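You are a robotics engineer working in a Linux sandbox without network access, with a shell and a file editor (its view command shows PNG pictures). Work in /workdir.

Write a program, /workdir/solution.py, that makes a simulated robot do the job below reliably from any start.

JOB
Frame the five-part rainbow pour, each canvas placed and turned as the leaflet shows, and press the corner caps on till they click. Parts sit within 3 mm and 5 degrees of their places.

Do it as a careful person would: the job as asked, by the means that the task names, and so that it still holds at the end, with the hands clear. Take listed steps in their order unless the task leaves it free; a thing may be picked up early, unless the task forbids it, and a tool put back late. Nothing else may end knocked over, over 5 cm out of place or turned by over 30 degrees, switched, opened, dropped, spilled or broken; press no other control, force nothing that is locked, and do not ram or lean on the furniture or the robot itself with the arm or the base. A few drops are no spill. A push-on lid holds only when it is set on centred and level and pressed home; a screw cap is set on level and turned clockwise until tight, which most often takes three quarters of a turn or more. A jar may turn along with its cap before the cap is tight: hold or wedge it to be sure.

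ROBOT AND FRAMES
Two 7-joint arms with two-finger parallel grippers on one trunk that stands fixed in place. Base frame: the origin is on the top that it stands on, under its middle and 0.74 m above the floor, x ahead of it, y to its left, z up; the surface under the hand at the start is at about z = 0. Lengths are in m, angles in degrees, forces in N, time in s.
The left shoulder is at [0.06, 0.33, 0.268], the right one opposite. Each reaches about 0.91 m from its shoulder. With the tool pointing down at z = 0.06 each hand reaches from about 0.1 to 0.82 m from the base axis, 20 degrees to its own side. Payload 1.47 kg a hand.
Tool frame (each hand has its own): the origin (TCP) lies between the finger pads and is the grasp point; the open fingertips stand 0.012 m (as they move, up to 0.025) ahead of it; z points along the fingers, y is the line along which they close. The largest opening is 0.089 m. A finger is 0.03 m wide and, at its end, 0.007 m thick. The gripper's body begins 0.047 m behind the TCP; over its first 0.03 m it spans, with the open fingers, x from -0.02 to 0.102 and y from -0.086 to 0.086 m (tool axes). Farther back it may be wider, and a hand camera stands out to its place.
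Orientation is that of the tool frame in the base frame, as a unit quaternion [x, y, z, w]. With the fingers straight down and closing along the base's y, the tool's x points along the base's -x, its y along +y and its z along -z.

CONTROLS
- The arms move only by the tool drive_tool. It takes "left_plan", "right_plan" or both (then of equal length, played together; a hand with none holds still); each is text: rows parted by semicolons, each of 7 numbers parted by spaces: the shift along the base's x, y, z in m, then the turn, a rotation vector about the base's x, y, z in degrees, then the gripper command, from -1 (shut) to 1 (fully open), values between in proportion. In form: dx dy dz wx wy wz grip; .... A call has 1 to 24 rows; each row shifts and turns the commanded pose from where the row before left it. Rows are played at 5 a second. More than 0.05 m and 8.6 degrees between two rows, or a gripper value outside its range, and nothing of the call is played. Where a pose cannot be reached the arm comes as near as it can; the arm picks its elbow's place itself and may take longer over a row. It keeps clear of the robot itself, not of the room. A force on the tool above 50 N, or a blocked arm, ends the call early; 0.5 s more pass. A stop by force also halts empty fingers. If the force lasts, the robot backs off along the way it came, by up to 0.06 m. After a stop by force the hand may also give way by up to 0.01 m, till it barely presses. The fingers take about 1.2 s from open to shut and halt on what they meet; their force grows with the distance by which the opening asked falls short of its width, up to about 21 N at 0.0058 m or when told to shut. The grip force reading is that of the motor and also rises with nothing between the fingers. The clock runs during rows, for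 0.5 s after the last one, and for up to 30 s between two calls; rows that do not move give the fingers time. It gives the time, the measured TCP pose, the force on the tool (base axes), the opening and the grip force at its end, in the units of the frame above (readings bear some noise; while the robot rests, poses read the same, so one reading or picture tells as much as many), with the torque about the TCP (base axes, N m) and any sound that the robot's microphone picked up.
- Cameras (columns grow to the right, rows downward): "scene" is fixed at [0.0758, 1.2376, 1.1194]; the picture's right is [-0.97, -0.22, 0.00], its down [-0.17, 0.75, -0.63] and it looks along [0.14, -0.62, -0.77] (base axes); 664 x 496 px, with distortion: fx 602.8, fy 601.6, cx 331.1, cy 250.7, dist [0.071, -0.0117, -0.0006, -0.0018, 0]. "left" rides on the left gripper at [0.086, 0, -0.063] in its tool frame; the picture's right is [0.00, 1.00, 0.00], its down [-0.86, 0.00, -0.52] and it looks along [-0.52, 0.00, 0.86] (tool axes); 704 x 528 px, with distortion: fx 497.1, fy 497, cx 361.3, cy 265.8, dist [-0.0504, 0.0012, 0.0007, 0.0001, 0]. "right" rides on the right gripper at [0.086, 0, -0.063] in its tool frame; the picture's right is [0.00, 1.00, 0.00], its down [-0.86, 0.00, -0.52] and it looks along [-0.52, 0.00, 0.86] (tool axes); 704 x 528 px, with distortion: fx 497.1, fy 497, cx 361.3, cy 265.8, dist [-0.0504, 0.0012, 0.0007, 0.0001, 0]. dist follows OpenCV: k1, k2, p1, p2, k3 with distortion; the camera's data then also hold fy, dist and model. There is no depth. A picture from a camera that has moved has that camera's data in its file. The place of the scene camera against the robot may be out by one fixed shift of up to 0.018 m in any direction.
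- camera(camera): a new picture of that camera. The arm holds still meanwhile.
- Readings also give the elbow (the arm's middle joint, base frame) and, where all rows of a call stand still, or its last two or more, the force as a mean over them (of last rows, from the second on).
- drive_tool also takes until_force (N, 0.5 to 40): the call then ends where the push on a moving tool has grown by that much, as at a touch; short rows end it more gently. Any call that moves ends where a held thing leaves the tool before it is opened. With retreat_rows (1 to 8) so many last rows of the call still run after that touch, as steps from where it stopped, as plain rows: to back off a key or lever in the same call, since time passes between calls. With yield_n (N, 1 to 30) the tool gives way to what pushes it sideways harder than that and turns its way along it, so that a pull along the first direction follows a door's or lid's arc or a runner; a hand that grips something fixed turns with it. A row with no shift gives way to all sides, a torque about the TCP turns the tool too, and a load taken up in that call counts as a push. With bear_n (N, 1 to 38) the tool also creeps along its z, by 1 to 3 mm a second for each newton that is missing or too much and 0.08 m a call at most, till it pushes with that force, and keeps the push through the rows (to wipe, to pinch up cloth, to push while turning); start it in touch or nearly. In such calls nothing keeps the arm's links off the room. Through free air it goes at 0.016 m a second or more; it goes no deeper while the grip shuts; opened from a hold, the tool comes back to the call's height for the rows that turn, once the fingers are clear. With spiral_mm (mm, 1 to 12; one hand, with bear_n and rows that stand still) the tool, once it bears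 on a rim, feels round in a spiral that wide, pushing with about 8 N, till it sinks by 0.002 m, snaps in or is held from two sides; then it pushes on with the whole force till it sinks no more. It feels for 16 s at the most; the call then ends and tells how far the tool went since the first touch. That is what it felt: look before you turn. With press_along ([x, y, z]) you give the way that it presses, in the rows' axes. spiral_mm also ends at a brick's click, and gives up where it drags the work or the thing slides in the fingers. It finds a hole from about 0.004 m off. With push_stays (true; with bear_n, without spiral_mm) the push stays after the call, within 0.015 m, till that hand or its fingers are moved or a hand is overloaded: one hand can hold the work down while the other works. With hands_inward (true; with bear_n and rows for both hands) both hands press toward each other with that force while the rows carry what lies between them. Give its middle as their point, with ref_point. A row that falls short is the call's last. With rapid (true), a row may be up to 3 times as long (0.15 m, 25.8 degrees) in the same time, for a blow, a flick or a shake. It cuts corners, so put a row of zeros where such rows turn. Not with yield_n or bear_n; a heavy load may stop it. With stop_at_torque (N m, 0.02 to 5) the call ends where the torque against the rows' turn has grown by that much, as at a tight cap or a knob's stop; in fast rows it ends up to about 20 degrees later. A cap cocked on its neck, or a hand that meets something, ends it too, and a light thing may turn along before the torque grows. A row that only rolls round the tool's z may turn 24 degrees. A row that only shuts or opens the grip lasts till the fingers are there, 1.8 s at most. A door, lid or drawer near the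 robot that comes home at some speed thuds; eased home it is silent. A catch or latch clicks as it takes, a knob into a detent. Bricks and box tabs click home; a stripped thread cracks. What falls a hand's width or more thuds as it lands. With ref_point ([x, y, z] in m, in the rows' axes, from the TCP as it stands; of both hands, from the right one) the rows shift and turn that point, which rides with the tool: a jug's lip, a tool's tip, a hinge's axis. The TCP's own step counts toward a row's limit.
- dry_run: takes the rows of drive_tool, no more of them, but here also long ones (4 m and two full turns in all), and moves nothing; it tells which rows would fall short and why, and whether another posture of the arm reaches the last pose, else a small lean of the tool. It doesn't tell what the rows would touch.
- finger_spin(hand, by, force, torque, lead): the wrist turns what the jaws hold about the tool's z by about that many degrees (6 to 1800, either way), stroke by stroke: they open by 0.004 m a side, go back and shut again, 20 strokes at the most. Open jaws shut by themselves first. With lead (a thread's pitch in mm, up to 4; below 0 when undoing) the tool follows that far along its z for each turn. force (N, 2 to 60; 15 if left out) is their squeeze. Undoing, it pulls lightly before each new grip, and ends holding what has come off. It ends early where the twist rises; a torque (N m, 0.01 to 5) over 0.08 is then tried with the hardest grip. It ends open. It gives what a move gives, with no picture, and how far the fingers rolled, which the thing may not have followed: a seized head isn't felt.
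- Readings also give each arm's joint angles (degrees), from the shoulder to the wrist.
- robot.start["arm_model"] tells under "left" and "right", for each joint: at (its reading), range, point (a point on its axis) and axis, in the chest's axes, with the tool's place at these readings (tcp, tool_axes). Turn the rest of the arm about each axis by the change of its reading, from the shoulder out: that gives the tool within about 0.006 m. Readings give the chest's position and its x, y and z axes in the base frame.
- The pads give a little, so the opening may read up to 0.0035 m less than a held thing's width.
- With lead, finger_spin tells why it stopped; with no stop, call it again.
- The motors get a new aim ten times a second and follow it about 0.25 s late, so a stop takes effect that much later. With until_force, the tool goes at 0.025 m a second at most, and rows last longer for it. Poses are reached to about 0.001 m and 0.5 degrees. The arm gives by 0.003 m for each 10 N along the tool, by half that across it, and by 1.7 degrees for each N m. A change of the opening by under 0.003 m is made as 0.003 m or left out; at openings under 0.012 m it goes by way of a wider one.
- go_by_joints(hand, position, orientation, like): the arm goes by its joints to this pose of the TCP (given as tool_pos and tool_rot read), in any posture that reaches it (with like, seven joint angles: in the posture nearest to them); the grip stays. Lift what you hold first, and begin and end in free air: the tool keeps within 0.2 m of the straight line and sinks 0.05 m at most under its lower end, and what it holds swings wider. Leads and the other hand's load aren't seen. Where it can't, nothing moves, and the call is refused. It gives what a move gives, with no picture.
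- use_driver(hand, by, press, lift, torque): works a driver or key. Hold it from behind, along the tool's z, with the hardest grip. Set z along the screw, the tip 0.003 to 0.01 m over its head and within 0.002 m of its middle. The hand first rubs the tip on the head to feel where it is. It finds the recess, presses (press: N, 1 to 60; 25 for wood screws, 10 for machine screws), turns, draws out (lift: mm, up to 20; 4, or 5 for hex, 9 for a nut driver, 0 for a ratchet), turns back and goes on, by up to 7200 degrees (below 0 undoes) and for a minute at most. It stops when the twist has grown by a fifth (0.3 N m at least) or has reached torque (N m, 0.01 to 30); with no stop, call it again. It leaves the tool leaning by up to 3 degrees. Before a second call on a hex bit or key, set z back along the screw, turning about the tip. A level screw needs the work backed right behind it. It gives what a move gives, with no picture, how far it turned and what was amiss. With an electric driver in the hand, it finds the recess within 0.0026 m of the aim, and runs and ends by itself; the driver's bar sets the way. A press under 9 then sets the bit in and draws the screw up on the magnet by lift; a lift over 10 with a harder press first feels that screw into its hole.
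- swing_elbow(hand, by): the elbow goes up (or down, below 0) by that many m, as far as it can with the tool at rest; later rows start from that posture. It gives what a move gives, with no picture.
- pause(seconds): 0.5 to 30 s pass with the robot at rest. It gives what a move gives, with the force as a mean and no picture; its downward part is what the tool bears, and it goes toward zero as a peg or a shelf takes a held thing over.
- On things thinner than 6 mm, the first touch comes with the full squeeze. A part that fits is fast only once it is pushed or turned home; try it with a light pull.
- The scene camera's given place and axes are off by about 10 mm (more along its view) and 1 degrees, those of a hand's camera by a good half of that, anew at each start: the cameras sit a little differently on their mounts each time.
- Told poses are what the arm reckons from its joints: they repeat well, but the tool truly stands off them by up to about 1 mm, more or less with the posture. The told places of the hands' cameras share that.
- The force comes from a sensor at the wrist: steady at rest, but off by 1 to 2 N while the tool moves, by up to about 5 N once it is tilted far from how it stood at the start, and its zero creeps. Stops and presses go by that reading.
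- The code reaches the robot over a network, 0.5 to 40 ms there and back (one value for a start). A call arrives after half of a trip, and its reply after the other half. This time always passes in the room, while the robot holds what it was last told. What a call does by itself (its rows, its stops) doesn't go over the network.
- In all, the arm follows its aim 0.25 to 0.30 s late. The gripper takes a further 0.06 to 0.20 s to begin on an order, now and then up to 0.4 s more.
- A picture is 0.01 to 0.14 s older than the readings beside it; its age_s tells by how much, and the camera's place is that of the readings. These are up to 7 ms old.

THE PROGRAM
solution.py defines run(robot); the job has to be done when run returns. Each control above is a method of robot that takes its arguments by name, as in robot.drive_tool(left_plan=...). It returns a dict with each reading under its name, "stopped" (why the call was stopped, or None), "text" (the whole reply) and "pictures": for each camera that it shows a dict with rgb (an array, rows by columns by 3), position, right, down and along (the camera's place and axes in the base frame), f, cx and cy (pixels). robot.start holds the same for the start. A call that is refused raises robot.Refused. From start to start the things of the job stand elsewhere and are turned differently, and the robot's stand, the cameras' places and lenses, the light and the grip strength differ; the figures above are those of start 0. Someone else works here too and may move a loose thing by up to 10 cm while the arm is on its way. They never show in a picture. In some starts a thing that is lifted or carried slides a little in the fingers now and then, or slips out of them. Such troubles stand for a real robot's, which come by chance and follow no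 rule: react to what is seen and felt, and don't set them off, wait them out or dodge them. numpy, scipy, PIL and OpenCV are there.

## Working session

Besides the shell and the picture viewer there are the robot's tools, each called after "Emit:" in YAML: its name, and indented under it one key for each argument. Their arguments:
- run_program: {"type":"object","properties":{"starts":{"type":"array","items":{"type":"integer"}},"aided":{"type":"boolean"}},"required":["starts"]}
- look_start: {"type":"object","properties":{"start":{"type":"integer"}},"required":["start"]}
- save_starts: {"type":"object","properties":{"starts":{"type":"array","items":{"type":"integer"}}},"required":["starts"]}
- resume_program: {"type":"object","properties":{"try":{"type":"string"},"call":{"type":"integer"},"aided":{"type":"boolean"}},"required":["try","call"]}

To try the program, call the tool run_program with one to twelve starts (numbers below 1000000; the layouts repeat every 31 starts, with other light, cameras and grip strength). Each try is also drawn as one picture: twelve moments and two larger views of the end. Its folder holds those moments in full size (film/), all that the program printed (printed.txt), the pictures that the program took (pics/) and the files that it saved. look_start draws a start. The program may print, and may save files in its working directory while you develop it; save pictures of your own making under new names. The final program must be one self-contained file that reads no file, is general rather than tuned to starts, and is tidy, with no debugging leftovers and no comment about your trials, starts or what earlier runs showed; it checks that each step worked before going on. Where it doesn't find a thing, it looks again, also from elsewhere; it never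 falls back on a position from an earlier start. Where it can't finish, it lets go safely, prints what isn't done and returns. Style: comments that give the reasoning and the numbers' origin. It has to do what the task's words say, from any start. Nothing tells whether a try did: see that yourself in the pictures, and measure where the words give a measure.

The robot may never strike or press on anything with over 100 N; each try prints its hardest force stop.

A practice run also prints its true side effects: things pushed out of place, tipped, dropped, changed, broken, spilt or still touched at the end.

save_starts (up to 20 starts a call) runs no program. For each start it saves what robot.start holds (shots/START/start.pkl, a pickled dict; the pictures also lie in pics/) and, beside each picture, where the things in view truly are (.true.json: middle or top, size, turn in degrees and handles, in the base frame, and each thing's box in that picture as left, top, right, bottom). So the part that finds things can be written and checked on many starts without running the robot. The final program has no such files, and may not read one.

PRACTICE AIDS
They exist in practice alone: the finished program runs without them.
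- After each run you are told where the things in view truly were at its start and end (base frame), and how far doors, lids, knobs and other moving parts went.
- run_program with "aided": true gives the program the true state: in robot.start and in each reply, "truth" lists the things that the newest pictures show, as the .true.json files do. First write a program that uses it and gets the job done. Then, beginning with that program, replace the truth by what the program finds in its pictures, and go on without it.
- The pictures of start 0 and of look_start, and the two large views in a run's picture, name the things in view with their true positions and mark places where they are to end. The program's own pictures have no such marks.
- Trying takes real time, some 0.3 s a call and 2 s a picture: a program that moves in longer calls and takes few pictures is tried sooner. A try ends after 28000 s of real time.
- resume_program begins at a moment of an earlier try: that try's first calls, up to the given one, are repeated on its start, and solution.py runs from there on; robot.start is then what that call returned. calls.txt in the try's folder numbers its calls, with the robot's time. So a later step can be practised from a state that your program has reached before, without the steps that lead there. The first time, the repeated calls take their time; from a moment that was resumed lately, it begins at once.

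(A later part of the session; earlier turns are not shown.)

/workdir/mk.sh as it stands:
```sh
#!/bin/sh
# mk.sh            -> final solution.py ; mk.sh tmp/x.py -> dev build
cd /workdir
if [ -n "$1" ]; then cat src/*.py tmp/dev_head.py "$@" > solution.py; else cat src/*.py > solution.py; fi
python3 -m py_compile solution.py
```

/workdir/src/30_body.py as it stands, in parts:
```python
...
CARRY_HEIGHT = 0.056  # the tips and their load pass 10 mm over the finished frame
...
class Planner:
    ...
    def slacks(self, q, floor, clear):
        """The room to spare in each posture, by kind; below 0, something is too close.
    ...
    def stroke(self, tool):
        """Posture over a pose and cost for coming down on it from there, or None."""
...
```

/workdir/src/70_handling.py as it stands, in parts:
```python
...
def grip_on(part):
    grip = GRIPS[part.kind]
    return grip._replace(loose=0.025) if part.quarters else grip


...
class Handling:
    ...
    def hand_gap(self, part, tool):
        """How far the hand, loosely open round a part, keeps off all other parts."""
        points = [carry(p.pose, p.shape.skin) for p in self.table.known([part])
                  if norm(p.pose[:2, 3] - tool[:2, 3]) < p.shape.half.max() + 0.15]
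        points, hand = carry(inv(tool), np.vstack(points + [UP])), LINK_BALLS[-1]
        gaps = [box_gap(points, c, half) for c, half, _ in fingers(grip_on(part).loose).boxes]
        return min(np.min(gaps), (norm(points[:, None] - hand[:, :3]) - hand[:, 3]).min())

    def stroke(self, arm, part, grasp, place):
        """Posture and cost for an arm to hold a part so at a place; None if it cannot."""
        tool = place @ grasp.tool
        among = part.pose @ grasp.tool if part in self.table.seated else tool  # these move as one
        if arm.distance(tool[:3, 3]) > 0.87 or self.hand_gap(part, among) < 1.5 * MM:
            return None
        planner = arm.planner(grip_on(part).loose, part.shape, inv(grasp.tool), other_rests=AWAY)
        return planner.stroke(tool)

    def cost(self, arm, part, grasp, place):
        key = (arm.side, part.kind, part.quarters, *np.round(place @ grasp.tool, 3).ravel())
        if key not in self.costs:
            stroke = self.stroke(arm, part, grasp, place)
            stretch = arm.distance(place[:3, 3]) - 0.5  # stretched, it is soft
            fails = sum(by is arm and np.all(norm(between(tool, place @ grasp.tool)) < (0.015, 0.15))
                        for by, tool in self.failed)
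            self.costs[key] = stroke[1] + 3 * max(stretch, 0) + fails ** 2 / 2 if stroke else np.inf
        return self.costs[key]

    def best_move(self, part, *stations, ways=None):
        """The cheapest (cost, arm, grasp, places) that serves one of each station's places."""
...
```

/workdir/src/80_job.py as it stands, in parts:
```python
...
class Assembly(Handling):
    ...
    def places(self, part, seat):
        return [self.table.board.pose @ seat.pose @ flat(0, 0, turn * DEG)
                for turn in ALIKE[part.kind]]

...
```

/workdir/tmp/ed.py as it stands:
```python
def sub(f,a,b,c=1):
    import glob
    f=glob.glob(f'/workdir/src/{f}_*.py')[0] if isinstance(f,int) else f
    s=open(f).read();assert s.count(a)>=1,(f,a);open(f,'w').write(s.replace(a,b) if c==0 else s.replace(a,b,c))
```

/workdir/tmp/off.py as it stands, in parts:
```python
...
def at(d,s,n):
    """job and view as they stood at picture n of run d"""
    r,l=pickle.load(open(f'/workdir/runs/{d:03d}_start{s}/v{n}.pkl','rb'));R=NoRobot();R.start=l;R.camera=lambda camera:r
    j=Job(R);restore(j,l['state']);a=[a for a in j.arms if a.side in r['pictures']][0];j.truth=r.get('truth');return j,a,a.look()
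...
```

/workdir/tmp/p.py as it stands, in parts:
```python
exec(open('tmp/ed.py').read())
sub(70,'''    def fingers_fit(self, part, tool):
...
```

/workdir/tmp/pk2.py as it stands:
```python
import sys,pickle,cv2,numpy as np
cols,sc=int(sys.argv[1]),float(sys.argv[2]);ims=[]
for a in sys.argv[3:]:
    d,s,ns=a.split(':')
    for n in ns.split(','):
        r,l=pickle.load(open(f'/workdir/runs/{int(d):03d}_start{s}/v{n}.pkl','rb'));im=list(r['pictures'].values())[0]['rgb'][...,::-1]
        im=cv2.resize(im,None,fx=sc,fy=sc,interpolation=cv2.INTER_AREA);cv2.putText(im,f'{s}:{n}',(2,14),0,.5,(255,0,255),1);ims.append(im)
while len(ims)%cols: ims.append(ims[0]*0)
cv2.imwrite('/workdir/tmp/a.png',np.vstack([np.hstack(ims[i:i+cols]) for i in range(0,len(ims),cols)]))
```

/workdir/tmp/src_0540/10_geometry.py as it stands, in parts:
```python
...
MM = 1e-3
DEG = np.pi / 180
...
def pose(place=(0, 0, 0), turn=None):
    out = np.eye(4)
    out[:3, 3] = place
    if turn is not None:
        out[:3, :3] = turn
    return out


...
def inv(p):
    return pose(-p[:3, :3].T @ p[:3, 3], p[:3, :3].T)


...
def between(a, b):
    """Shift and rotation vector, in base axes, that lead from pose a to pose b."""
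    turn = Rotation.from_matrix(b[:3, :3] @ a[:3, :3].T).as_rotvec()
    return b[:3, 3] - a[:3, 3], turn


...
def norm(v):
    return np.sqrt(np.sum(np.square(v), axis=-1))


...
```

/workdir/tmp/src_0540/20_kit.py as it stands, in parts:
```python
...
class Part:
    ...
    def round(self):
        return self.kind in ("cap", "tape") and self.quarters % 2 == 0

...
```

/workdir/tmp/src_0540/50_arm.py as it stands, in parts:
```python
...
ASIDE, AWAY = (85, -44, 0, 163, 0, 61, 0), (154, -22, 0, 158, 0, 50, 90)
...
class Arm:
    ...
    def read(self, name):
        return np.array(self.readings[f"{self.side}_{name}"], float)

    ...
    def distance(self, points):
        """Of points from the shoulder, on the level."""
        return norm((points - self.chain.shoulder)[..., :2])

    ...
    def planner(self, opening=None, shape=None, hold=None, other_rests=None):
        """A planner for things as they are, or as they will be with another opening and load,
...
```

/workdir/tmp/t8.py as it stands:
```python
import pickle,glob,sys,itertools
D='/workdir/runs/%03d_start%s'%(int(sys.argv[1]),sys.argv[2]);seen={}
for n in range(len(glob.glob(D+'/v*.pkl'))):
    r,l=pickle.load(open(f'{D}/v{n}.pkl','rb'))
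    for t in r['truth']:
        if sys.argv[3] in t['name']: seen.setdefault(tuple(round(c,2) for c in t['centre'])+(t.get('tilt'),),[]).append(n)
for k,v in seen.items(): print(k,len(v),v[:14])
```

```bash
cd /workdir; for s in 59 61; do grep -B4 -A7 "Setback" runs/051_start$s/log.txt | grep -v "peck\|press\|alone" | cut -c1-130; grep -B3 -A1 "as much as" runs/051_start$s/moves.txt | head -24; done
```

```text
   v24 seat yellow canvas 0.83 [-0.31  0.03  0.64  0.    0.   -0.13]
   v24 advance call 86 t 114.20
   v24 == green canvas right 0.30 0.00
Setback: the fingers met something on their way down to the green canvas
   v25 advance call 91 t 120.90
   v29 match green canvas [ 419.38 -160.23    0.9 ] 0.02 [1. 1. 1. 1. 1. 1.]
   v29 examined 0.87 0 [ 418.1  -161.4    -0.06] -60.66 0.75
   v29 advance call 101 t 132.10
   v29 == green canvas right 0.30 0.00
   v31 hold 0.98 [ 0.53  0.   -0.47  0.    0.1  -0.  ]
   v31 board 0.92 [ 2.32 -0.21 -0.43  0.34]
--
   v71 seat short rail 0.99 [ 0.01 -0.26  0.6   0.79 -0.29 -0.08]
   v71 seat short rail 0.84 [ 0.85 -0.14  0.47 -1.79  0.66  0.18]
   v71 advance call 318 t 419.30
   v71 == cap right 0.04 0.00
Setback: the right arm cannot get at the cap
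   v72 advance call 326 t 434.90
   v73 hold 1.00 [ 0.07  0.    0.03  0.   -0.01  0.  ]
   v73 == cap left 0.20 0.00
   v75 hold 1.00 [ 0.26  0.    0.3  -0.    0.    0.  ]
   v75 board 0.96 [-0.36  1.5  -0.01 -0.19]
   v75 pin 0.79 [-0.09 -0.01  0.  ] [406.1  371.13  30.57]
   v-1 advance call 0 t 0.00
   v30 == purple canvas left 0.21 0.00
Setback: the fingers met something on their way down to the purple canvas
   v31 advance call 76 t 105.70
   v35 match purple canvas [390.83 632.51   0.86] 0.00 [1. 1. 1. 1. 1. 1.]
   v35 examined 0.97 0 [389.58 635.43   0.31] -98.09 0.23
   v35 advance call 86 t 117.00
   v35 == purple canvas left 0.22 0.00
   v37 hold 0.92 [ 0.37  0.   -0.37 -0.    0.28  0.03]
   v37 board 0.93 [ 0.61  0.15 -0.13 -0.5 ]
```

```bash
cd /workdir && python3 tmp/t8.py 51 59 green | head -3; python3 tmp/t8.py 51 61 purple | head -3; sed -n 87,92p runs/051_start59/moves.txt; sed -n 319,328p runs/051_start59/moves.txt; cat > tmp/t9.py <<'E'
import sys;__name__='x';exec(open('/workdir/tmp/t4.py').read())
np.set_printoptions(precision=3)
j,a,v=at(51,59,72);H=j.hands;T=j.table
ps=[p for p in T.parts if p.kind=='cap'];p=min(ps,key=lambda p:norm(p.pose[:2,3]-a.pose[:2,3]))
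for s in j.steps[-1]:
    m=H.best_move(p,[p.pose],H.places(p,s));print(m[0],m[1].side,m[3][1][:3,3])
    if m[1] is a:
        st=H.stroke(a,p,m[2],m[3][1]);print(st[0]/DEG,a.planner(.026,other_rests=AWAY).slacks(st[0][None],CARRY_HEIGHT,0),H.hand_gap(p,m[3][1]@m[2].tool))
E
python3 tmp/t9.py
```

```text
(0.49, -0.17, 0.01, 0) 26 [0, 1, 2, 3, 4, 5, 6, 7, 8, 9, 10, 11, 12, 13]
(0.42, -0.16, 0.01, 0) 5 [26, 27, 28, 29, 30]
(0.28, 0.21, 0.08, 0) 1 [31]
(0.45, 0.59, 0.01, 0) 32 [0, 1, 2, 3, 4, 5, 6, 7, 8, 9, 10, 11, 12, 13]
(0.39, 0.64, 0.01, 0) 5 [32, 33, 34, 35, 36]
(0.25, 0.15, 0.08, 0) 1 [37]
120 157.6 drive r [0.2873, 0.2103, 0.044] w 0.0476 g 1.0 F [-0.3, -1.9, -0.2]  
121 158.8 drive r [0.2873, 0.2102, 0.0402] w 0.0483 g 2.2 F [-0.8, -1.6, 1.8]  
122 159.7 drive r [0.2872, 0.2101, 0.0396] w 0.0568 g 0.0 F [-0.2, 0.1, 0.0]  
123 161.3 drive r [0.2877, 0.2101, 0.1049] w 0.0571 g 0.1 F [0.1, -0.1, -0.2]  
125 165.0 go_by r [0.2149, -0.3306, 0.26] w 0.0568 g 0.0 F [0.6, -0.2, 0.4]  
126 167.1 go_by r [0.0993, -0.5593, 0.216] w 0.0571 g 0.0 F [0.0, 0.3, -0.1]  
403 546.3 drive l [0.3126, 0.0105, 0.0704] w 0.0 g 22.2 F [-5.7, 7.0, 30.4] snap 
404 548.2 drive l [0.3124, 0.0109, 0.1367] w 0.0 g 21.8 F [0.4, 0.4, 0.7]  
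405 552.7 go_by l [0.144, -0.089, 0.0956] w 0.0 g 21.3 F [0.0, 0.7, 0.8]  
406 554.0 drive l [0.144, -0.0891, 0.0956] w 0.0258 g 0.1 F [-0.1, 0.7, 0.8]  
408 555.3 drive l [0.1346, -0.0739, 0.0559] w 0.0258 g 0.0 F [0.2, 0.4, 0.6]  
409 556.8 drive l [0.1344, -0.0738, 0.0306] w 0.0258 g 0.1 F [0.0, 0.6, 0.8]  
410 558.2 drive l [0.1345, -0.0739, 0.0307] w 0.016 g 28.0 F [-0.1, 0.5, 0.8]  
411 559.7 drive l [0.1421, -0.086, 0.096] w 0.016 g 27.6 F [0.0, 0.7, 0.5]  
412 561.0 go_by l [0.2191, -0.0625, 0.102] w 0.016 g 28.1 F [0.0, 0.7, 0.2]  
413 562.7 go_by l [0.2884, -0.0252, 0.1085] w 0.016 g 27.9 F [0.0, 0.4, 0.4]  
1.2455477682390432 left [0.261 0.409 0.031]
0.35069258232598755 left [0.406 0.37  0.031]
0.41613583426865874 left [0.165 0.05  0.031]
0.03830057443787779 right [0.31  0.011 0.031]
[ 53.712  -0.086   0.    135.683  -0.     44.403 -51.37 ] [[0.138 0.232 0.22  0.261 0.206 0.272 0.119 0.043]] 0.003141111163993217
```

```bash
cd /workdir && cat > tmp/e.py <<'E'
exec(open('tmp/ed.py').read())
sub(70,'''        tool = place @ grasp.tool
        among = part.pose @ grasp.tool if part in self.table.seated else tool  # these move as one
        if arm.distance(tool[:3, 3]) > 0.87 or self.hand_gap(part, among) < 1.5 * MM:
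            return None
        planner = arm.planner(grip_on(part).loose, part.shape, inv(grasp.tool), other_rests=AWAY)
        return planner.stroke(tool)

    def cost(self, arm, part, grasp, place):
        key = (arm.side, part.kind, part.quarters, *np.round(place @ grasp.tool, 3).ravel())
        if key not in self.costs:
            stroke = self.stroke(arm, part, grasp, place)
            stretch = arm.distance(place[:3, 3]) - 0.5  # stretched, it is soft
            fails = sum(by is arm and np.all(norm(between(tool, place @ grasp.tool)) < (0.015, 0.15))
                        for by, tool in self.failed)
''','''        planner = arm.planner(grip_on(part).loose, part.shape, inv(grasp.tool), other_rests=AWAY)
        return planner.stroke(place @ grasp.tool)

    def cost(self, arm, part, grasp, place):
        tool = place @ grasp.tool
        key = (arm.side, part.kind, part.quarters, *np.round(tool, 3).ravel())
        if key not in self.costs:
            among = part.pose @ grasp.tool if part in self.table.seated else tool  # they move as one
            fits = arm.distance(tool[:3, 3]) < 0.87 and self.hand_gap(part, among) > 1.5 * MM
            stroke = fits and self.stroke(arm, part, grasp, place)
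            stretch = arm.distance(place[:3, 3]) - 0.5  # stretched, it is soft
            fails = sum(by is arm and np.all(norm(between(tried, tool)) < (0.015, 0.15))
                        for by, tried in self.failed)
''')
E
python3 tmp/e.py; ./mk.sh tmp/e_job.py
```

```text
(no output)
```

Emit:
run_program:
  starts: [64,66,67,69,70,71,72,74,75,76]
  aided: true

```text
start 64: the program ran to its end; ended at 607 s after 443 calls; force stops 0; side effects: none; picture: runs/054_start64/film.png
truly, at the start (base frame, m): frame backboard middle [0.316, 0.088, 0.02], turned -93.0 degrees; red mini canvas middle [0.459, -0.406, 0.008], turned -90.0 degrees; yellow mini canvas middle [0.353, 0.397, 0.008], turned -36.0 degrees; green mini canvas middle [0.288, -0.259, 0.008], turned 41.0 degrees; blue mini canvas middle [0.425, 0.53, 0.008], turned -94.0 degrees; purple mini canvas middle [0.503, 0.387, 0.008], turned -58.0 degrees; long frame rail middle [0.435, 0.1, 0.01], turned -90.0 degrees; short frame rail middle [0.262, 0.561, 0.01], turned -159.0 degrees; long frame rail middle [0.526, 0.067, 0.01], turned -90.0 degrees; short frame rail middle [0.144, 0.035, 0.01], turned 49.0 degrees; corner cap middle [0.368, -0.184, 0.008], turned 107.0 degrees; corner cap middle [0.616, -0.218, 0.008], turned 159.0 degrees; corner cap middle [0.516, -0.208, 0.008], turned 79.0 degrees; frame leaflet middle [0.697, 0.119, 0.133], turned -89.0 degrees; masking tape middle [0.72, -0.46, 0.013], turned -70.0 degrees
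truly, at the end (base frame, m): frame backboard middle [0.316, 0.088, 0.02], turned -93.0 degrees; red mini canvas middle [0.321, 0.223, 0.019], turned -92.0 degrees; yellow mini canvas middle [0.319, 0.156, 0.019], turned -92.0 degrees; green mini canvas middle [0.315, 0.088, 0.019], turned -93.0 degrees; blue mini canvas middle [0.313, 0.02, 0.019], turned -93.0 degrees; purple mini canvas middle [0.31, -0.048, 0.019], turned -93.0 degrees; long frame rail middle [0.391, 0.084, 0.021], turned 87.0 degrees; short frame rail middle [0.307, -0.098, 0.021], turned 177.0 degrees; long frame rail middle [0.24, 0.091, 0.021], turned -93.0 degrees; short frame rail middle [0.324, 0.274, 0.021], turned -2.0 degrees; corner cap middle [0.233, -0.094, 0.039], turned 111.0 degrees; corner cap middle [0.399, 0.271, 0.039], turned -11.0 degrees; corner cap middle [0.249, 0.277, 0.039], turned -132.0 degrees; corner cap middle [0.382, -0.101, 0.039], turned -112.0 degrees
The frame is finished. cpu 44

start 66: the program ran to its end; ended at 670 s after 478 calls; force stops 0; side effects: none; picture: runs/054_start66/film.png
truly, at the start (base frame, m): frame backboard middle [0.252, 0.212, 0.02], turned -91.0 degrees; red mini canvas middle [0.203, -0.16, 0.008], turned -179.0 degrees; yellow mini canvas middle [0.494, 0.565, 0.008], turned 39.0 degrees; green mini canvas middle [0.451, -0.02, 0.008], turned -11.0 degrees; purple mini canvas middle [0.341, 0.514, 0.008], turned 70.0 degrees; long frame rail middle [0.383, 0.261, 0.01], turned -96.0 degrees; long frame rail middle [0.453, 0.259, 0.01], turned -85.0 degrees; short frame rail middle [0.28, -0.048, 0.01], turned -22.0 degrees; corner cap middle [0.352, -0.163, 0.008], turned -118.0 degrees; corner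 cap middle [0.444, -0.122, 0.008], turned -37.0 degrees; corner cap middle [0.132, -0.127, 0.008], turned -113.0 degrees; corner cap middle [0.293, -0.136, 0.008], turned -129.0 degrees; frame leaflet middle [0.66, 0.293, 0.133], turned -89.0 degrees
truly, at the end (base frame, m): frame backboard middle [0.277, 0.222, 0.02], turned -91.0 degrees; red mini canvas middle [0.278, 0.358, 0.019], turned -91.0 degrees; yellow mini canvas middle [0.277, 0.29, 0.019], turned -91.0 degrees; green mini canvas middle [0.277, 0.222, 0.019], turned -91.0 degrees; blue mini canvas middle [0.275, 0.154, 0.019], turned -91.0 degrees; purple mini canvas middle [0.274, 0.086, 0.019], turned -91.0 degrees; long frame rail middle [0.201, 0.223, 0.021], turned -91.0 degrees; short frame rail middle [0.278, 0.408, 0.021], turned 0.0 degrees; long frame rail middle [0.352, 0.221, 0.021], turned 89.0 degrees; short frame rail middle [0.274, 0.035, 0.021], turned -1.0 degrees; corner cap middle [0.354, 0.407, 0.039], turned -61.0 degrees; corner cap middle [0.349, 0.035, 0.039], turned -58.0 degrees; corner cap middle [0.204, 0.409, 0.039], turned -50.0 degrees; corner cap middle [0.199, 0.037, 0.039], turned -151.0 degrees
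Setback: the fingers met something on their way down to the purple canvas
The frame is finished. cpu 58

start 67: the program ran to its end; ended at 663 s after 472 calls; force stops 0; side effects: none; picture: runs/054_start67/film.png
truly, at the start (base frame, m): frame backboard middle [0.295, 0.156, 0.02], turned -95.0 degrees; red mini canvas middle [0.13, -0.112, 0.008], turned -71.0 degrees; yellow mini canvas middle [0.122, 0.52, 0.008], turned -100.0 degrees; green mini canvas middle [0.33, -0.321, 0.008], turned 95.0 degrees; blue mini canvas middle [0.316, 0.559, 0.008], turned 44.0 degrees; purple mini canvas middle [0.452, 0.436, 0.008], turned -40.0 degrees; long frame rail middle [0.425, 0.093, 0.01], turned -90.0 degrees; short frame rail middle [0.602, 0.464, 0.01], turned -98.0 degrees; long frame rail middle [0.485, 0.153, 0.01], turned -88.0 degrees; short frame rail middle [0.635, -0.223, 0.01], turned 10.0 degrees; corner cap middle [0.237, -0.119, 0.008], turned 134.0 degrees; corner cap middle [0.302, -0.144, 0.008], turned 147.0 degrees; corner cap middle [0.284, -0.21, 0.008], turned -127.0 degrees; corner cap middle [0.34, -0.25, 0.008], turned 99.0 degrees; frame leaflet middle [0.657, 0.071, 0.133], turned -77.0 degrees
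truly, at the end (base frame, m): frame backboard middle [0.295, 0.156, 0.02], turned -95.0 degrees; red mini canvas middle [0.308, 0.292, 0.019], turned -95.0 degrees; yellow mini canvas middle [0.302, 0.224, 0.019], turned -95.0 degrees; green mini canvas middle [0.296, 0.156, 0.019], turned -95.0 degrees; blue mini canvas middle [0.29, 0.089, 0.019], turned -95.0 degrees; purple mini canvas middle [0.284, 0.021, 0.019], turned -95.0 degrees; long frame rail middle [0.371, 0.15, 0.021], turned 85.0 degrees; short frame rail middle [0.279, -0.029, 0.021], turned -5.0 degrees; long frame rail middle [0.22, 0.163, 0.021], turned -95.0 degrees; short frame rail middle [0.312, 0.342, 0.021], turned 175.0 degrees; corner cap middle [0.387, 0.335, 0.039], turned 2.0 degrees; corner cap middle [0.204, -0.022, 0.039], turned 82.0 degrees; corner cap middle [0.237, 0.348, 0.039], turned -89.0 degrees; corner cap middle [0.353, -0.036, 0.039], turned -86.0 degrees
Setback: left arm: stopped (left hand): the held thing left the tool; the commanded pose is now the measured o
The frame is finished. cpu 49

start 69: the program ran to its end; ended at 807 s after 568 calls; force stops 0; side effects: none; picture: runs/054_start69/film.png
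truly, at the start (base frame, m): frame backboard middle [0.357, 0.209, 0.02], turned -135.0 degrees; red mini canvas middle [0.23, 0.351, 0.008], turned -23.0 degrees; yellow mini canvas middle [0.61, 0.416, 0.008], turned 76.0 degrees; green mini canvas middle [0.357, -0.14, 0.008], turned -89.0 degrees; blue mini canvas middle [0.719, 0.52, 0.008], turned -154.0 degrees; purple mini canvas middle [0.76, 0.324, 0.008], turned -142.0 degrees; long frame rail middle [0.497, 0.1, 0.01], turned -140.0 degrees; short frame rail middle [0.444, 0.45, 0.01], turned 141.0 degrees; long frame rail middle [0.592, 0.096, 0.01], turned 43.0 degrees; short frame rail middle [0.146, 0.004, 0.01], turned -42.0 degrees; corner cap middle [0.097, -0.202, 0.008], turned 139.0 degrees; corner cap middle [0.115, 0.196, 0.008], turned -114.0 degrees; corner cap middle [0.227, -0.074, 0.008], turned 131.0 degrees; corner cap middle [0.044, 0.12, 0.008], turned -114.0 degrees; frame leaflet middle [0.676, -0.031, 0.133], turned -134.0 degrees
truly, at the end (base frame, m): frame backboard middle [0.357, 0.209, 0.02], turned -135.0 degrees; red mini canvas middle [0.454, 0.304, 0.019], turned -135.0 degrees; yellow mini canvas middle [0.406, 0.257, 0.019], turned -135.0 degrees; green mini canvas middle [0.357, 0.209, 0.019], turned -135.0 degrees; blue mini canvas middle [0.309, 0.161, 0.019], turned -135.0 degrees; purple mini canvas middle [0.261, 0.113, 0.019], turned -134.0 degrees; long frame rail middle [0.411, 0.156, 0.021], turned 45.0 degrees; short frame rail middle [0.489, 0.341, 0.021], turned 135.0 degrees; long frame rail middle [0.305, 0.263, 0.021], turned -135.0 degrees; short frame rail middle [0.225, 0.078, 0.021], turned -45.0 degrees; corner cap middle [0.436, 0.393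, 0.039], turned 124.0 degrees; corner cap middle [0.279, 0.025, 0.039], turned -46.0 degrees; corner cap middle [0.542, 0.287, 0.039], turned 43.0 degrees; corner cap middle [0.173, 0.131, 0.039], turned -122.0 degrees; masking tape middle [0.255, -0.481, 0.013], turned -115.0 degrees
Setback: left arm: stopped (left hand): the held thing left the tool; the commanded pose is now the measured o
Setback: the fingers met something on their way down to the yellow canvas
Setback: the fingers met something on their way down to the yellow canvas
Setback: the fingers met something on their way down to the yellow canvas
Setback: the fingers met something on their way down to the yellow canvas
The frame is finished. cpu 76

start 70: the program ran to its end; ended at 648 s after 472 calls; force stops 0; side effects: none; picture: runs/054_start70/film.png
truly, at the start (base frame, m): frame backboard middle [0.305, 0.2, 0.02], turned -90.0 degrees; red mini canvas middle [0.526, -0.191, 0.008], turned -167.0 degrees; yellow mini canvas middle [0.165, 0.43, 0.008], turned -177.0 degrees; green mini canvas middle [0.331, -0.108, 0.008], turned -114.0 degrees; blue mini canvas middle [0.298, 0.684, 0.008], turned 121.0 degrees; purple mini canvas middle [0.391, 0.477, 0.008], turned 102.0 degrees; long frame rail middle [0.421, 0.208, 0.01], turned 89.0 degrees; short frame rail middle [0.523, 0.517, 0.01], turned -81.0 degrees; long frame rail middle [0.474, 0.211, 0.01], turned -90.0 degrees; short frame rail middle [0.347, -0.028, 0.01], turned -6.0 degrees; corner cap middle [0.241, -0.223, 0.008], turned -97.0 degrees; corner cap middle [0.432, -0.202, 0.008], turned 164.0 degrees; corner cap middle [0.142, -0.158, 0.008], turned -50.0 degrees; corner cap middle [0.475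, -0.024, 0.008], turned -11.0 degrees; frame leaflet middle [0.656, 0.149, 0.133], turned -90.0 degrees
truly, at the end (base frame, m): frame backboard middle [0.305, 0.2, 0.02], turned -90.0 degrees; red mini canvas middle [0.305, 0.336, 0.019], turned -90.0 degrees; yellow mini canvas middle [0.306, 0.268, 0.019], turned -90.0 degrees; green mini canvas middle [0.305, 0.201, 0.019], turned -90.0 degrees; blue mini canvas middle [0.306, 0.132, 0.019], turned -90.0 degrees; purple mini canvas middle [0.305, 0.064, 0.019], turned -90.0 degrees; long frame rail middle [0.23, 0.201, 0.021], turned -90.0 degrees; short frame rail middle [0.305, 0.015, 0.021], turned 0.0 degrees; long frame rail middle [0.381, 0.201, 0.021], turned 90.0 degrees; short frame rail middle [0.306, 0.387, 0.021], turned 180.0 degrees; corner cap middle [0.23, 0.014, 0.039], turned -144.0 degrees; corner cap middle [0.38, 0.014, 0.039], turned 79.0 degrees; corner cap middle [0.23, 0.386, 0.039], turned -6.0 degrees; corner cap middle [0.38, 0.386, 0.039], turned 72.0 degrees
Setback: the fingers met something on their way down to the green canvas
The frame is finished. cpu 53

start 71: the program ran to its end; ended at 741 s after 516 calls; force stops 0; side effects: none; picture: runs/054_start71/film.png
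truly, at the start (base frame, m): frame backboard middle [0.316, 0.103, 0.02], turned -88.0 degrees; red mini canvas middle [0.258, -0.317, 0.008], turned 112.0 degrees; yellow mini canvas middle [0.522, 0.454, 0.008], turned 84.0 degrees; green mini canvas middle [0.444, -0.358, 0.008], turned -17.0 degrees; blue mini canvas middle [0.306, 0.627, 0.008], turned 23.0 degrees; purple mini canvas middle [0.348, 0.385, 0.008], turned 156.0 degrees; long frame rail middle [0.438, 0.106, 0.01], turned -90.0 degrees; short frame rail middle [0.44, 0.541, 0.01], turned 2.0 degrees; long frame rail middle [0.135, 0.104, 0.01], turned -93.0 degrees; short frame rail middle [0.332, -0.127, 0.01], turned 5.0 degrees; corner cap middle [0.481, -0.247, 0.008], turned -41.0 degrees; corner cap middle [0.127, -0.123, 0.008], turned -18.0 degrees; corner cap middle [0.414, -0.226, 0.008], turned -114.0 degrees; corner cap middle [0.27, -0.19, 0.008], turned 59.0 degrees; frame leaflet middle [0.627, 0.08, 0.133], turned -110.0 degrees
truly, at the end (base frame, m): frame backboard middle [0.316, 0.103, 0.02], turned -88.0 degrees; red mini canvas middle [0.311, 0.239, 0.019], turned -88.0 degrees; yellow mini canvas middle [0.313, 0.171, 0.019], turned -88.0 degrees; green mini canvas middle [0.317, 0.103, 0.019], turned -88.0 degrees; blue mini canvas middle [0.319, 0.036, 0.019], turned -88.0 degrees; purple mini canvas middle [0.321, -0.032, 0.019], turned -88.0 degrees; long frame rail middle [0.391, 0.106, 0.021], turned -88.0 degrees; short frame rail middle [0.323, -0.083, 0.021], turned 2.0 degrees; long frame rail middle [0.24, 0.101, 0.021], turned -88.0 degrees; short frame rail middle [0.309, 0.29, 0.021], turned -178.0 degrees; corner cap middle [0.398, -0.08, 0.039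], turned -74.0 degrees; corner cap middle [0.234, 0.286, 0.039], turned 72.0 degrees; corner cap middle [0.248, -0.086, 0.039], turned -158.0 degrees; corner cap middle [0.384, 0.292, 0.039], turned 86.0 degrees
Setback: left arm: stopped (left hand): the held thing left the tool; the commanded pose is now the measured o
Setback: left arm: stopped (left hand): the held thing left the tool; the commanded pose is now the measured o
The frame is finished. cpu 72

start 72: the program ran to its end; ended at 701 s after 507 calls; force stops 0; side effects: none; picture: runs/054_start72/film.png
truly, at the start (base frame, m): frame backboard middle [0.259, 0.311, 0.02], turned -73.0 degrees; red mini canvas middle [0.272, -0.008, 0.008], turned 166.0 degrees; yellow mini canvas middle [0.244, 0.626, 0.008], turned 158.0 degrees; green mini canvas middle [0.415, -0.053, 0.008], turned 157.0 degrees; blue mini canvas middle [0.363, 0.646, 0.008], turned -7.0 degrees; purple mini canvas middle [0.462, 0.645, 0.008], turned -155.0 degrees; long frame rail middle [0.44, 0.323, 0.01], turned -87.0 degrees; short frame rail middle [0.153, 0.696, 0.01], turned 88.0 degrees; long frame rail middle [0.526, 0.317, 0.01], turned -86.0 degrees; short frame rail middle [0.282, -0.229, 0.01], turned -176.0 degrees; corner cap middle [0.178, -0.11, 0.008], turned -51.0 degrees; corner cap middle [0.335, -0.062, 0.008], turned 169.0 degrees; corner cap middle [0.141, -0.072, 0.008], turned 64.0 degrees; corner cap middle [0.494, 0.019, 0.008], turned -87.0 degrees; frame leaflet middle [0.685, 0.219, 0.133], turned -91.0 degrees
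truly, at the end (base frame, m): frame backboard middle [0.292, 0.294, 0.02], turned -73.0 degrees; red mini canvas middle [0.253, 0.424, 0.019], turned -73.0 degrees; yellow mini canvas middle [0.273, 0.359, 0.019], turned -73.0 degrees; green mini canvas middle [0.293, 0.294, 0.019], turned -73.0 degrees; blue mini canvas middle [0.312, 0.229, 0.019], turned -73.0 degrees; purple mini canvas middle [0.332, 0.164, 0.019], turned -73.0 degrees; long frame rail middle [0.365, 0.315, 0.021], turned 107.0 degrees; short frame rail middle [0.346, 0.115, 0.021], turned 17.0 degrees; long frame rail middle [0.22, 0.272, 0.021], turned -73.0 degrees; short frame rail middle [0.239, 0.472, 0.021], turned -163.0 degrees; corner cap middle [0.274, 0.094, 0.039], turned 124.0 degrees; corner cap middle [0.417, 0.137, 0.039], turned 91.0 degrees; corner cap middle [0.167, 0.45, 0.039], turned 171.0 degrees; corner cap middle [0.311, 0.493, 0.039], turned -37.0 degrees
Setback: the fingers did not close on the short rail
The frame is finished. cpu 55

start 74: the program ran to its end; ended at 681 s after 432 calls; force stops 0; side effects: none; picture: runs/054_start74/film.png
truly, at the start (base frame, m): frame backboard middle [0.305, -0.038, 0.02], turned -90.0 degrees; red mini canvas middle [0.59, -0.307, 0.008], turned -164.0 degrees; yellow mini canvas middle [0.32, 0.259, 0.008], turned -19.0 degrees; green mini canvas middle [0.41, -0.318, 0.008], turned -28.0 degrees; blue mini canvas middle [0.473, 0.22, 0.008], turned 177.0 degrees; purple mini canvas middle [0.424, 0.407, 0.008], turned -49.0 degrees; long frame rail middle [0.549, 0.15, 0.01], turned 90.0 degrees; short frame rail middle [0.111, 0.198, 0.01], turned 50.0 degrees; long frame rail middle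 [0.486, -0.052, 0.01], turned 93.0 degrees; short frame rail middle [0.136, 0.002, 0.01], turned 88.0 degrees; corner cap middle [0.478, -0.458, 0.008], turned 92.0 degrees; corner cap middle [0.328, -0.355, 0.008], turned 84.0 degrees; corner cap middle [0.495, -0.322, 0.008], turned -64.0 degrees; frame leaflet middle [0.689, 0.001, 0.133], turned -94.0 degrees
truly, at the end (base frame, m): frame backboard middle [0.306, -0.037, 0.02], turned -90.0 degrees; red mini canvas middle [0.444, 0.225, 0.008], turned 0.0 degrees; long frame rail middle [0.381, -0.037, 0.021], turned -90.0 degrees; short frame rail middle [0.305, 0.149, 0.021], turned -180.0 degrees; corner cap middle [0.541, -0.187, 0.008], turned -62.0 degrees
Setback: no arm gets at the cap
Setback: no arm gets at the cap
Setback: no arm gets at the cap
Setback: no arm gets at the cap
Setback: no arm gets at the cap
Not done: red canvas, cap, cap, cap, cap cpu 111

start 75: the program ran to its end; ended at 691 s after 485 calls; force stops 0; side effects: none; picture: runs/054_start75/film.png
truly, at the start (base frame, m): frame backboard middle [0.327, 0.215, 0.02], turned -89.0 degrees; red mini canvas middle [0.196, -0.195, 0.008], turned 99.0 degrees; yellow mini canvas middle [0.449, 0.676, 0.008], turned -57.0 degrees; green mini canvas middle [0.502, -0.117, 0.008], turned -135.0 degrees; blue mini canvas middle [0.212, 0.679, 0.008], turned 24.0 degrees; purple mini canvas middle [0.528, 0.54, 0.008], turned 45.0 degrees; long frame rail middle [0.544, 0.225, 0.01], turned -90.0 degrees; short frame rail middle [0.161, 0.462, 0.01], turned -56.0 degrees; long frame rail middle [0.479, 0.225, 0.01], turned -89.0 degrees; short frame rail middle [0.47, -0.225, 0.01], turned 170.0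 degrees; corner cap middle [0.368, -0.052, 0.008], turned 21.0 degrees; corner cap middle [0.312, -0.128, 0.008], turned 147.0 degrees; corner cap middle [0.196, -0.133, 0.008], turned -172.0 degrees; frame leaflet middle [0.671, 0.221, 0.133], turned -89.0 degrees; masking tape middle [0.72, -0.36, 0.013], turned -70.0 degrees
truly, at the end (base frame, m): frame backboard middle [0.327, 0.215, 0.02], turned -89.0 degrees; red mini canvas middle [0.326, 0.35, 0.019], turned -89.0 degrees; yellow mini canvas middle [0.327, 0.283, 0.019], turned -90.0 degrees; green mini canvas middle [0.328, 0.215, 0.019], turned -89.0 degrees; blue mini canvas middle [0.329, 0.147, 0.019], turned -89.0 degrees; purple mini canvas middle [0.329, 0.079, 0.019], turned -89.0 degrees; long frame rail middle [0.252, 0.214, 0.021], turned -89.0 degrees; short frame rail middle [0.325, 0.401, 0.021], turned 1.0 degrees; long frame rail middle [0.403, 0.216, 0.021], turned -89.0 degrees; short frame rail middle [0.329, 0.028, 0.021], turned 1.0 degrees; corner cap middle [0.401, 0.402, 0.039], turned 90.0 degrees; corner cap middle [0.254, 0.028, 0.039], turned 37.0 degrees; corner cap middle [0.404, 0.03, 0.039], turned -148.0 degrees; corner cap middle [0.251, 0.4, 0.039], turned -70.0 degrees
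Setback: left arm: stopped (left hand): the held thing left the tool; the commanded pose is now the measured o
The frame is finished. cpu 68

start 76: the program ran to its end; ended at 683 s after 482 calls; force stops 0; side effects: none; picture: runs/054_start76/film.png
truly, at the start (base frame, m): frame backboard middle [0.308, 0.182, 0.02], turned -93.0 degrees; red mini canvas middle [0.384, -0.305, 0.008], turned 20.0 degrees; yellow mini canvas middle [0.318, 0.46, 0.008], turned 82.0 degrees; green mini canvas middle [0.241, -0.22, 0.008], turned -151.0 degrees; blue mini canvas middle [0.357, 0.612, 0.008], turned -136.0 degrees; purple mini canvas middle [0.641, 0.444, 0.008], turned -120.0 degrees; long frame rail middle [0.435, 0.2, 0.01], turned -90.0 degrees; long frame rail middle [0.482, 0.212, 0.01], turned 89.0 degrees; short frame rail middle [0.262, -0.093, 0.01], turned -21.0 degrees; corner cap middle [0.464, -0.085, 0.008], turned -123.0 degrees; corner cap middle [0.425, -0.094, 0.008], turned 50.0 degrees; corner cap middle [0.501, -0.034, 0.008], turned -140.0 degrees; frame leaflet middle [0.67, 0.129, 0.133], turned -86.0 degrees; masking tape middle [0.72, -0.36, 0.013], turned -70.0 degrees
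truly, at the end (base frame, m): frame backboard middle [0.308, 0.181, 0.02], turned -93.0 degrees; red mini canvas middle [0.316, 0.317, 0.019], turned -93.0 degrees; yellow mini canvas middle [0.312, 0.249, 0.019], turned -93.0 degrees; green mini canvas middle [0.308, 0.181, 0.019], turned -93.0 degrees; blue mini canvas middle [0.305, 0.114, 0.019], turned -93.0 degrees; purple mini canvas middle [0.301, 0.046, 0.019], turned -93.0 degrees; long frame rail middle [0.232, 0.185, 0.021], turned 87.0 degrees; short frame rail middle [0.318, 0.367, 0.021], turned -3.0 degrees; long frame rail middle [0.383, 0.177, 0.021], turned 87.0 degrees; short frame rail middle [0.298, -0.004, 0.021], turned 177.0 degrees; corner cap middle [0.243, 0.371, 0.039], turned 21.0 degrees; corner cap middle [0.223, 0.0, 0.039], turned 115.0 degrees; corner cap middle [0.393, 0.363, 0.039], turned -134.0 degrees; corner cap middle [0.372, -0.009, 0.039], turned 109.0 degrees
Setback: the fingers did not close on the short rail
Setback: the short rail is no longer where it was
Setback: the short rail is no longer where it was
The frame is finished. cpu 73
```

```bash
cd /workdir; F='alone\|peck\|press\|above\| board \| seat \| hold \| pin \|advance'; grep -v "$F" runs/054_start74/log.txt | cut -c1-120 | awk '/== cap/{p=1} p' | head -22; python3 tmp/t8.py 54 74 cap | tail -3; echo; grep -v "$F" runs/054_start69/log.txt | cut -c1-120 | grep -A22 "left the tool" ; echo;  grep -v "$F" runs/054_start76/log.txt | cut -c1-120 | grep -B2 -A16 "did not close"; python3 tmp/t8.py 54 76 short | head -6
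```

```text
   v65 == cap right 0.00 0.00
   v68 down [-0.71  0.12  1.97]
   v70 == cap right 0.08 0.00
Setback: right arm: stopped (right hand): the held thing left the tool; the commanded pose is now the measured one
   v75 match cap [ 513.96 -337.87    3.87] 0.00 [1. 1. 1.]
   v75 examined 0.84 2 [ 512.96 -338.38   -0.57] -168.13 0.69
   v75 == turn cap 2 right [ 0.45 -0.4 ]
Setback: right arm: stopped in row 6 (right hand): the held thing left the tool; the commanded pose is now the measured 
   v80 match cap [ 484.42 -253.05   -0.54] 0.00 [1. 1. 1.]
   v80 examined 0.91 2 [ 483.49 -254.02   -2.03] 67.94 2.09
   v80 == turn cap 2 right [ 0.45 -0.25]
Setback: right arm: stopped (right hand): the held thing left the tool; the commanded pose is now the measured one
   v85 match cap [ 541.28 -187.93    0.  ] 0.00 [0.98 0.98 1.  ]
   v85 examined 0.90 0 [ 542.34 -187.37   -1.99] -68.22 1.64
   v85 == cap right 0.20 0.00
Setback: right arm: stopped (right hand): the held thing left the tool; the commanded pose is now the measured one
   v90 match cap [362.9  121.79  -0.01] 0.00 [1. 1. 1.]
   v90 examined 0.60 1 [363.48 123.14   7.75] -151.02 0.43
   v90 == relay red canvas left left [0.45 0.22] 0.00
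   v92 slid 0.99 [-1.28  0.    3.82  0.02  0.17 -0.01]
Setback: no arm gets at the cap
Setback: no arm gets at the cap
(0.48, -0.25, 0.01, 180) 5 [77, 78, 79, 80, 81]
(0.54, -0.19, 0.01, 0) 5 [82, 83, 84, 85, 87]
(0.36, 0.12, 0.02, 88) 6 [87, 88, 89, 90, 91, 92]

Setback: left arm: stopped (left hand): the held thing left the tool; the commanded pose is now the measured one
   v30 match yellow canvas [399.9  264.6    2.49] 3.31 [0.4  0.89 1.   1.   1.   1.  ]
   v30 examined 0.99 0 [405.74 259.01  16.82] -133.95 12.16
   v30 == relay yellow canvas left left [0.55 0.5 ] 0.00
Setback: left arm: stopped (left hand): the held thing left the tool; the commanded pose is now the measured one
   v35 match yellow canvas [527.76 438.23   0.63] 5.30 [0.98 0.98 1.   1.   1.   1.  ]
   v35 examined 0.97 0 [530.51 440.86   0.08] 50.22 0.50
   v35 == yellow canvas left 0.00 0.00
Setback: the fingers met something on their way down to the yellow canvas
   v40 match yellow canvas [528.07 440.86   2.8 ] 0.00 [1. 1. 1. 1. 1. 1.]
   v40 examined 0.98 0 [530.66 440.7    0.03] 50.20 0.56
   v40 == yellow canvas left 0.50 0.00
Setback: the fingers met something on their way down to the yellow canvas
   v45 match yellow canvas [527.59 439.84  -0.3 ] 2.14 [0.98 0.98 1.   1.   1.   1.  ]
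   v45 examined 0.97 0 [530.51 440.75   0.14] 50.22 0.52
   v45 == yellow canvas left 0.50 0.00
Setback: the fingers met something on their way down to the yellow canvas
   v50 match yellow canvas [528.25 440.96   1.51] 0.01 [1. 1. 1. 1. 1. 1.]
   v50 examined 0.98 0 [530.89 440.76  -0.12] 50.19 0.58
   v50 == yellow canvas left 0.50 0.50
Setback: the fingers met something on their way down to the yellow canvas
   v55 match yellow canvas [528.15 440.9    0.19] 2.05 [0.97 0.97 1.   1.   1.   1.  ]
   v55 examined 0.96 0 [530.35 440.61   0.19] 50.22 0.64
   v55 == yellow canvas left 0.50 0.50
   v57 slid 0.98 [ 0.58  0.    0.38 -0.    3.68 -0.  ]
   v58 down [-0.27  0.14  8.74]
   v59 == blue canvas left 0.58 0.00

   v46 down [ 0.29 -0.18  0.2 ]
   v50 == short rail left 0.07 0.00
Setback: the fingers did not close on the short rail
   v55 match short rail [ 289.61 -142.1     7.34] 0.00 [1. 1. 1. 1. 1. 1. 1.]
   v55 examined 0.69 2 [ 290.08 -142.5     9.54] 159.51 5.01
   v55 == turn short rail 2 left [ 0.17 -0.12]
   v56 wide short rail 0.69 0.69 [ 0.2   1.25 -0.66]
Setback: the short rail is no longer where it was
   v60 match short rail [ 287.29 -141.47    5.91] 0.00 [1. 1. 1. 1. 1. 1. 1.]
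   v60 examined 0.61 1 [ 291.19 -145.64   -1.09] 159.57 4.65
   v60 == turn short rail 1 right [ 0.4 -0.2]
   v61 wide short rail 0.17 0.49 [-2.81  3.46 -0.16]
Setback: the short rail is no longer where it was
   v65 match short rail [ 289.18 -140.32    1.58] 0.00 [1. 1. 1. 1. 1. 1. 1.]
   v65 examined 0.92 0 [ 289.84 -142.53   -0.29] -20.41 0.76
   v65 == short rail left 0.14 0.00
   v68 down [-0.73 -0.04  0.38]
   v69 relay? 6.79 6.49 0.19
   v69 == short rail left 6.79 1.20
(0.12, 0.45, 0.01, 0) 18 [0, 1, 6, 12, 13, 23, 35, 36, 37, 38, 39, 40, 41, 42]
(0.26, -0.09, 0.01, 0) 52 [0, 1, 2, 3, 4, 5, 6, 7, 8, 9, 10, 11, 12, 13]
(0.29, -0.14, 0.01, 0) 15 [52, 53, 54, 55, 56, 57, 58, 59, 60, 61, 62, 63, 64, 65]
(0.3, -0.01, 0.09, 0) 1 [67]
(0.3, -0.0, 0.05, 0) 1 [68]
(0.3, -0.0, 0.02, 0) 31 [69, 70, 71, 72, 73, 74, 75, 76, 77, 78, 79, 80, 81, 82]
```

```bash
cd /workdir && grep -B3 "left the tool" runs/054_start74/moves.txt | cut -c1-100; echo; grep -B2 "stopped" runs/054_start69/moves.txt | cut -c1-140 | head -28; python3 tmp/pk2.py 3 .6 54:69:36,37 54:74:88,89,90 54:76:55
```

```text
106 161.0 drive r [0.3059, 0.0991, 0.0604] w 0.04 g 14.7 F [-0.3, 0.3, -0.5]  
108 162.9 drive r [0.3066, 0.0991, 0.048] w 0.04 g 15.2 F [-0.3, 0.1, 0.5]  stopped in row 4 (right 
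109 164.4 drive r [0.3066, 0.0991, 0.0478] w 0.0477 g 4.0 F [-0.1, -0.3, -0.1]  
110 166.0 drive r [0.3067, 0.0998, 0.0498] w 0.0456 g 0.9 F [0.0, 0.8, 2.9]  stopped in row 3 (right
--
342 495.9 drive r [0.4794, -0.4585, 0.0934] w 0.0157 g 28.0 F [-0.4, 0.5, -0.3]  
343 498.6 go_by l [-0.193, 0.4531, 0.1137] w 0.0888 g 0.1 F [-0.1, -0.4, 0.0]  
344 500.1 go_by r [0.5056, -0.3773, 0.0965] w 0.0157 g 27.4 F [-0.3, 0.3, -0.3]  
345 501.5 go_by r [0.5148, -0.2919, 0.101] w 0.0 g 23.2 F [-0.4, 0.9, 0.1]  stopped (right hand): th
--
358 522.8 drive r [0.514, -0.3315, 0.0539] w 0.0248 g 0.0 F [-1.6, 1.8, 1.5]  
359 524.4 drive r [0.5142, -0.332, 0.0284] w 0.0248 g 0.0 F [-1.7, 1.7, 2.1]  
360 525.8 drive r [0.5148, -0.3318, 0.0293] w 0.016 g 27.9 F [-1.8, 1.6, 1.9]  
361 527.5 drive r [0.5342, -0.2699, 0.094] w 0.0 g 22.0 F [-1.7, 1.4, 2.0]  stopped in row 6 (right 
--
376 552.7 drive r [0.487, -0.2462, 0.0289] w 0.016 g 28.1 F [-1.8, 1.3, 2.1]  
377 554.5 drive r [0.5108, -0.1855, 0.0943] w 0.016 g 27.9 F [-1.7, 1.1, 1.6]  
378 555.5 go_by r [0.5103, -0.1859, 0.1443] w 0.0152 g 0.6 F [-1.7, 1.4, 1.4]  
379 556.1 go_by r [0.5105, -0.1858, 0.1445] w 0.0 g 22.4 F [-1.8, 1.5, 1.5] thud stopped (right hand
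--
397 588.7 go_by r [0.4243, -0.2348, 0.1349] w 0.0157 g 28.5 F [-0.5, 0.4, 0.1]  
398 589.7 go_by r [0.4462, -0.1368, 0.1425] w 0.0157 g 28.0 F [-0.6, 0.4, -0.4]  
399 590.8 go_by r [0.4394, -0.0275, 0.1418] w 0.0157 g 28.1 F [-0.2, 0.6, -0.2]  
400 592.2 go_by r [0.4005, 0.0834, 0.135] w 0.0 g 22.1 F [-0.1, 0.2, 0.0]  stopped (right hand): the

68 101.9 go_by l [0.3574, 0.2085, 0.1035] w 0.0397 g 12.4 F [0.3, -0.2, -0.1]  
70 103.3 drive l [0.3551, 0.2087, 0.0662] w 0.0397 g 12.8 F [0.0, -0.3, -0.3]  
72 105.2 drive l [0.3555, 0.2085, 0.0512] w 0.0397 g 12.7 F [0.6, -0.1, 1.0]  stopped in row 4 (left hand): the force on the tool changed by
--
86 125.8 go_by l [0.5366, 0.3459, 0.115] w 0.0397 g 12.4 F [0.4, 0.1, -0.3]  
87 127.4 go_by l [0.4735, 0.2942, 0.1148] w 0.0397 g 12.8 F [0.1, 0.0, 0.0]  
88 129.5 go_by l [0.4031, 0.2569, 0.1049] w 0.0454 g 0.0 F [0.3, -0.1, 0.0]  stopped (left hand): the held thing left the tool; the commande
--
107 159.1 drive l [0.4208, 0.2731, 0.1338] w 0.0397 g 12.6 F [0.6, -0.6, -0.4]  
108 162.2 go_by l [0.5014, 0.3751, 0.1207] w 0.0397 g 12.1 F [0.0, -0.2, -0.1]  
109 164.4 go_by l [0.5329, 0.4448, 0.1087] w 0.0339 g 0.0 F [0.2, 1.0, 0.0]  stopped (left hand): the held thing left the tool; the commande
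--
120 181.8 go_by l [0.5308, 0.4413, 0.0918] w 0.0573 g 0.0 F [0.4, 0.1, -0.1]  
122 183.2 drive l [0.5305, 0.4405, 0.0514] w 0.0573 g 0.0 F [0.0, -0.1, -0.1]  
123 185.3 drive l [0.5326, 0.4407, 0.0327] w 0.0576 g 0.4 F [-0.1, -0.3, 3.2]  stopped in row 6 (left hand): the force on the tool changed b
--
135 205.0 go_by l [0.5306, 0.4405, 0.0922] w 0.057 g 0.0 F [0.2, -0.4, 0.0]  
137 206.2 drive l [0.5311, 0.4406, 0.0517] w 0.057 g 0.2 F [0.3, -0.2, 0.2]  
138 208.2 drive l [0.5321, 0.4409, 0.0334] w 0.0573 g 0.4 F [0.2, 0.5, 1.9]  stopped in row 6 (left hand): the force on the tool changed by 
--
150 226.9 go_by l [0.53, 0.4405, 0.0922] w 0.057 g 0.1 F [-0.3, -0.3, 0.4]  
152 228.2 drive l [0.5309, 0.4409, 0.0525] w 0.057 g 0.1 F [0.2, 0.0, 0.1]  
153 230.1 drive l [0.5315, 0.4414, 0.0333] w 0.057 g 0.1 F [0.3, 0.5, 2.0]  stopped in row 6 (left hand): the force on the tool changed by a
--
165 249.8 go_by l [0.5158, 0.4535, 0.0915] w 0.057 g 0.0 F [0.3, 0.1, 0.3]  
167 251.1 drive l [0.5154, 0.4534, 0.0513] w 0.057 g 0.1 F [-0.2, 0.0, 0.2]  
168 253.0 drive l [0.5161, 0.4538, 0.0333] w 0.0573 g 0.4 F [-0.1, -0.2, 2.0]  stopped in row 6 (left hand): the force on the tool changed b
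--
```

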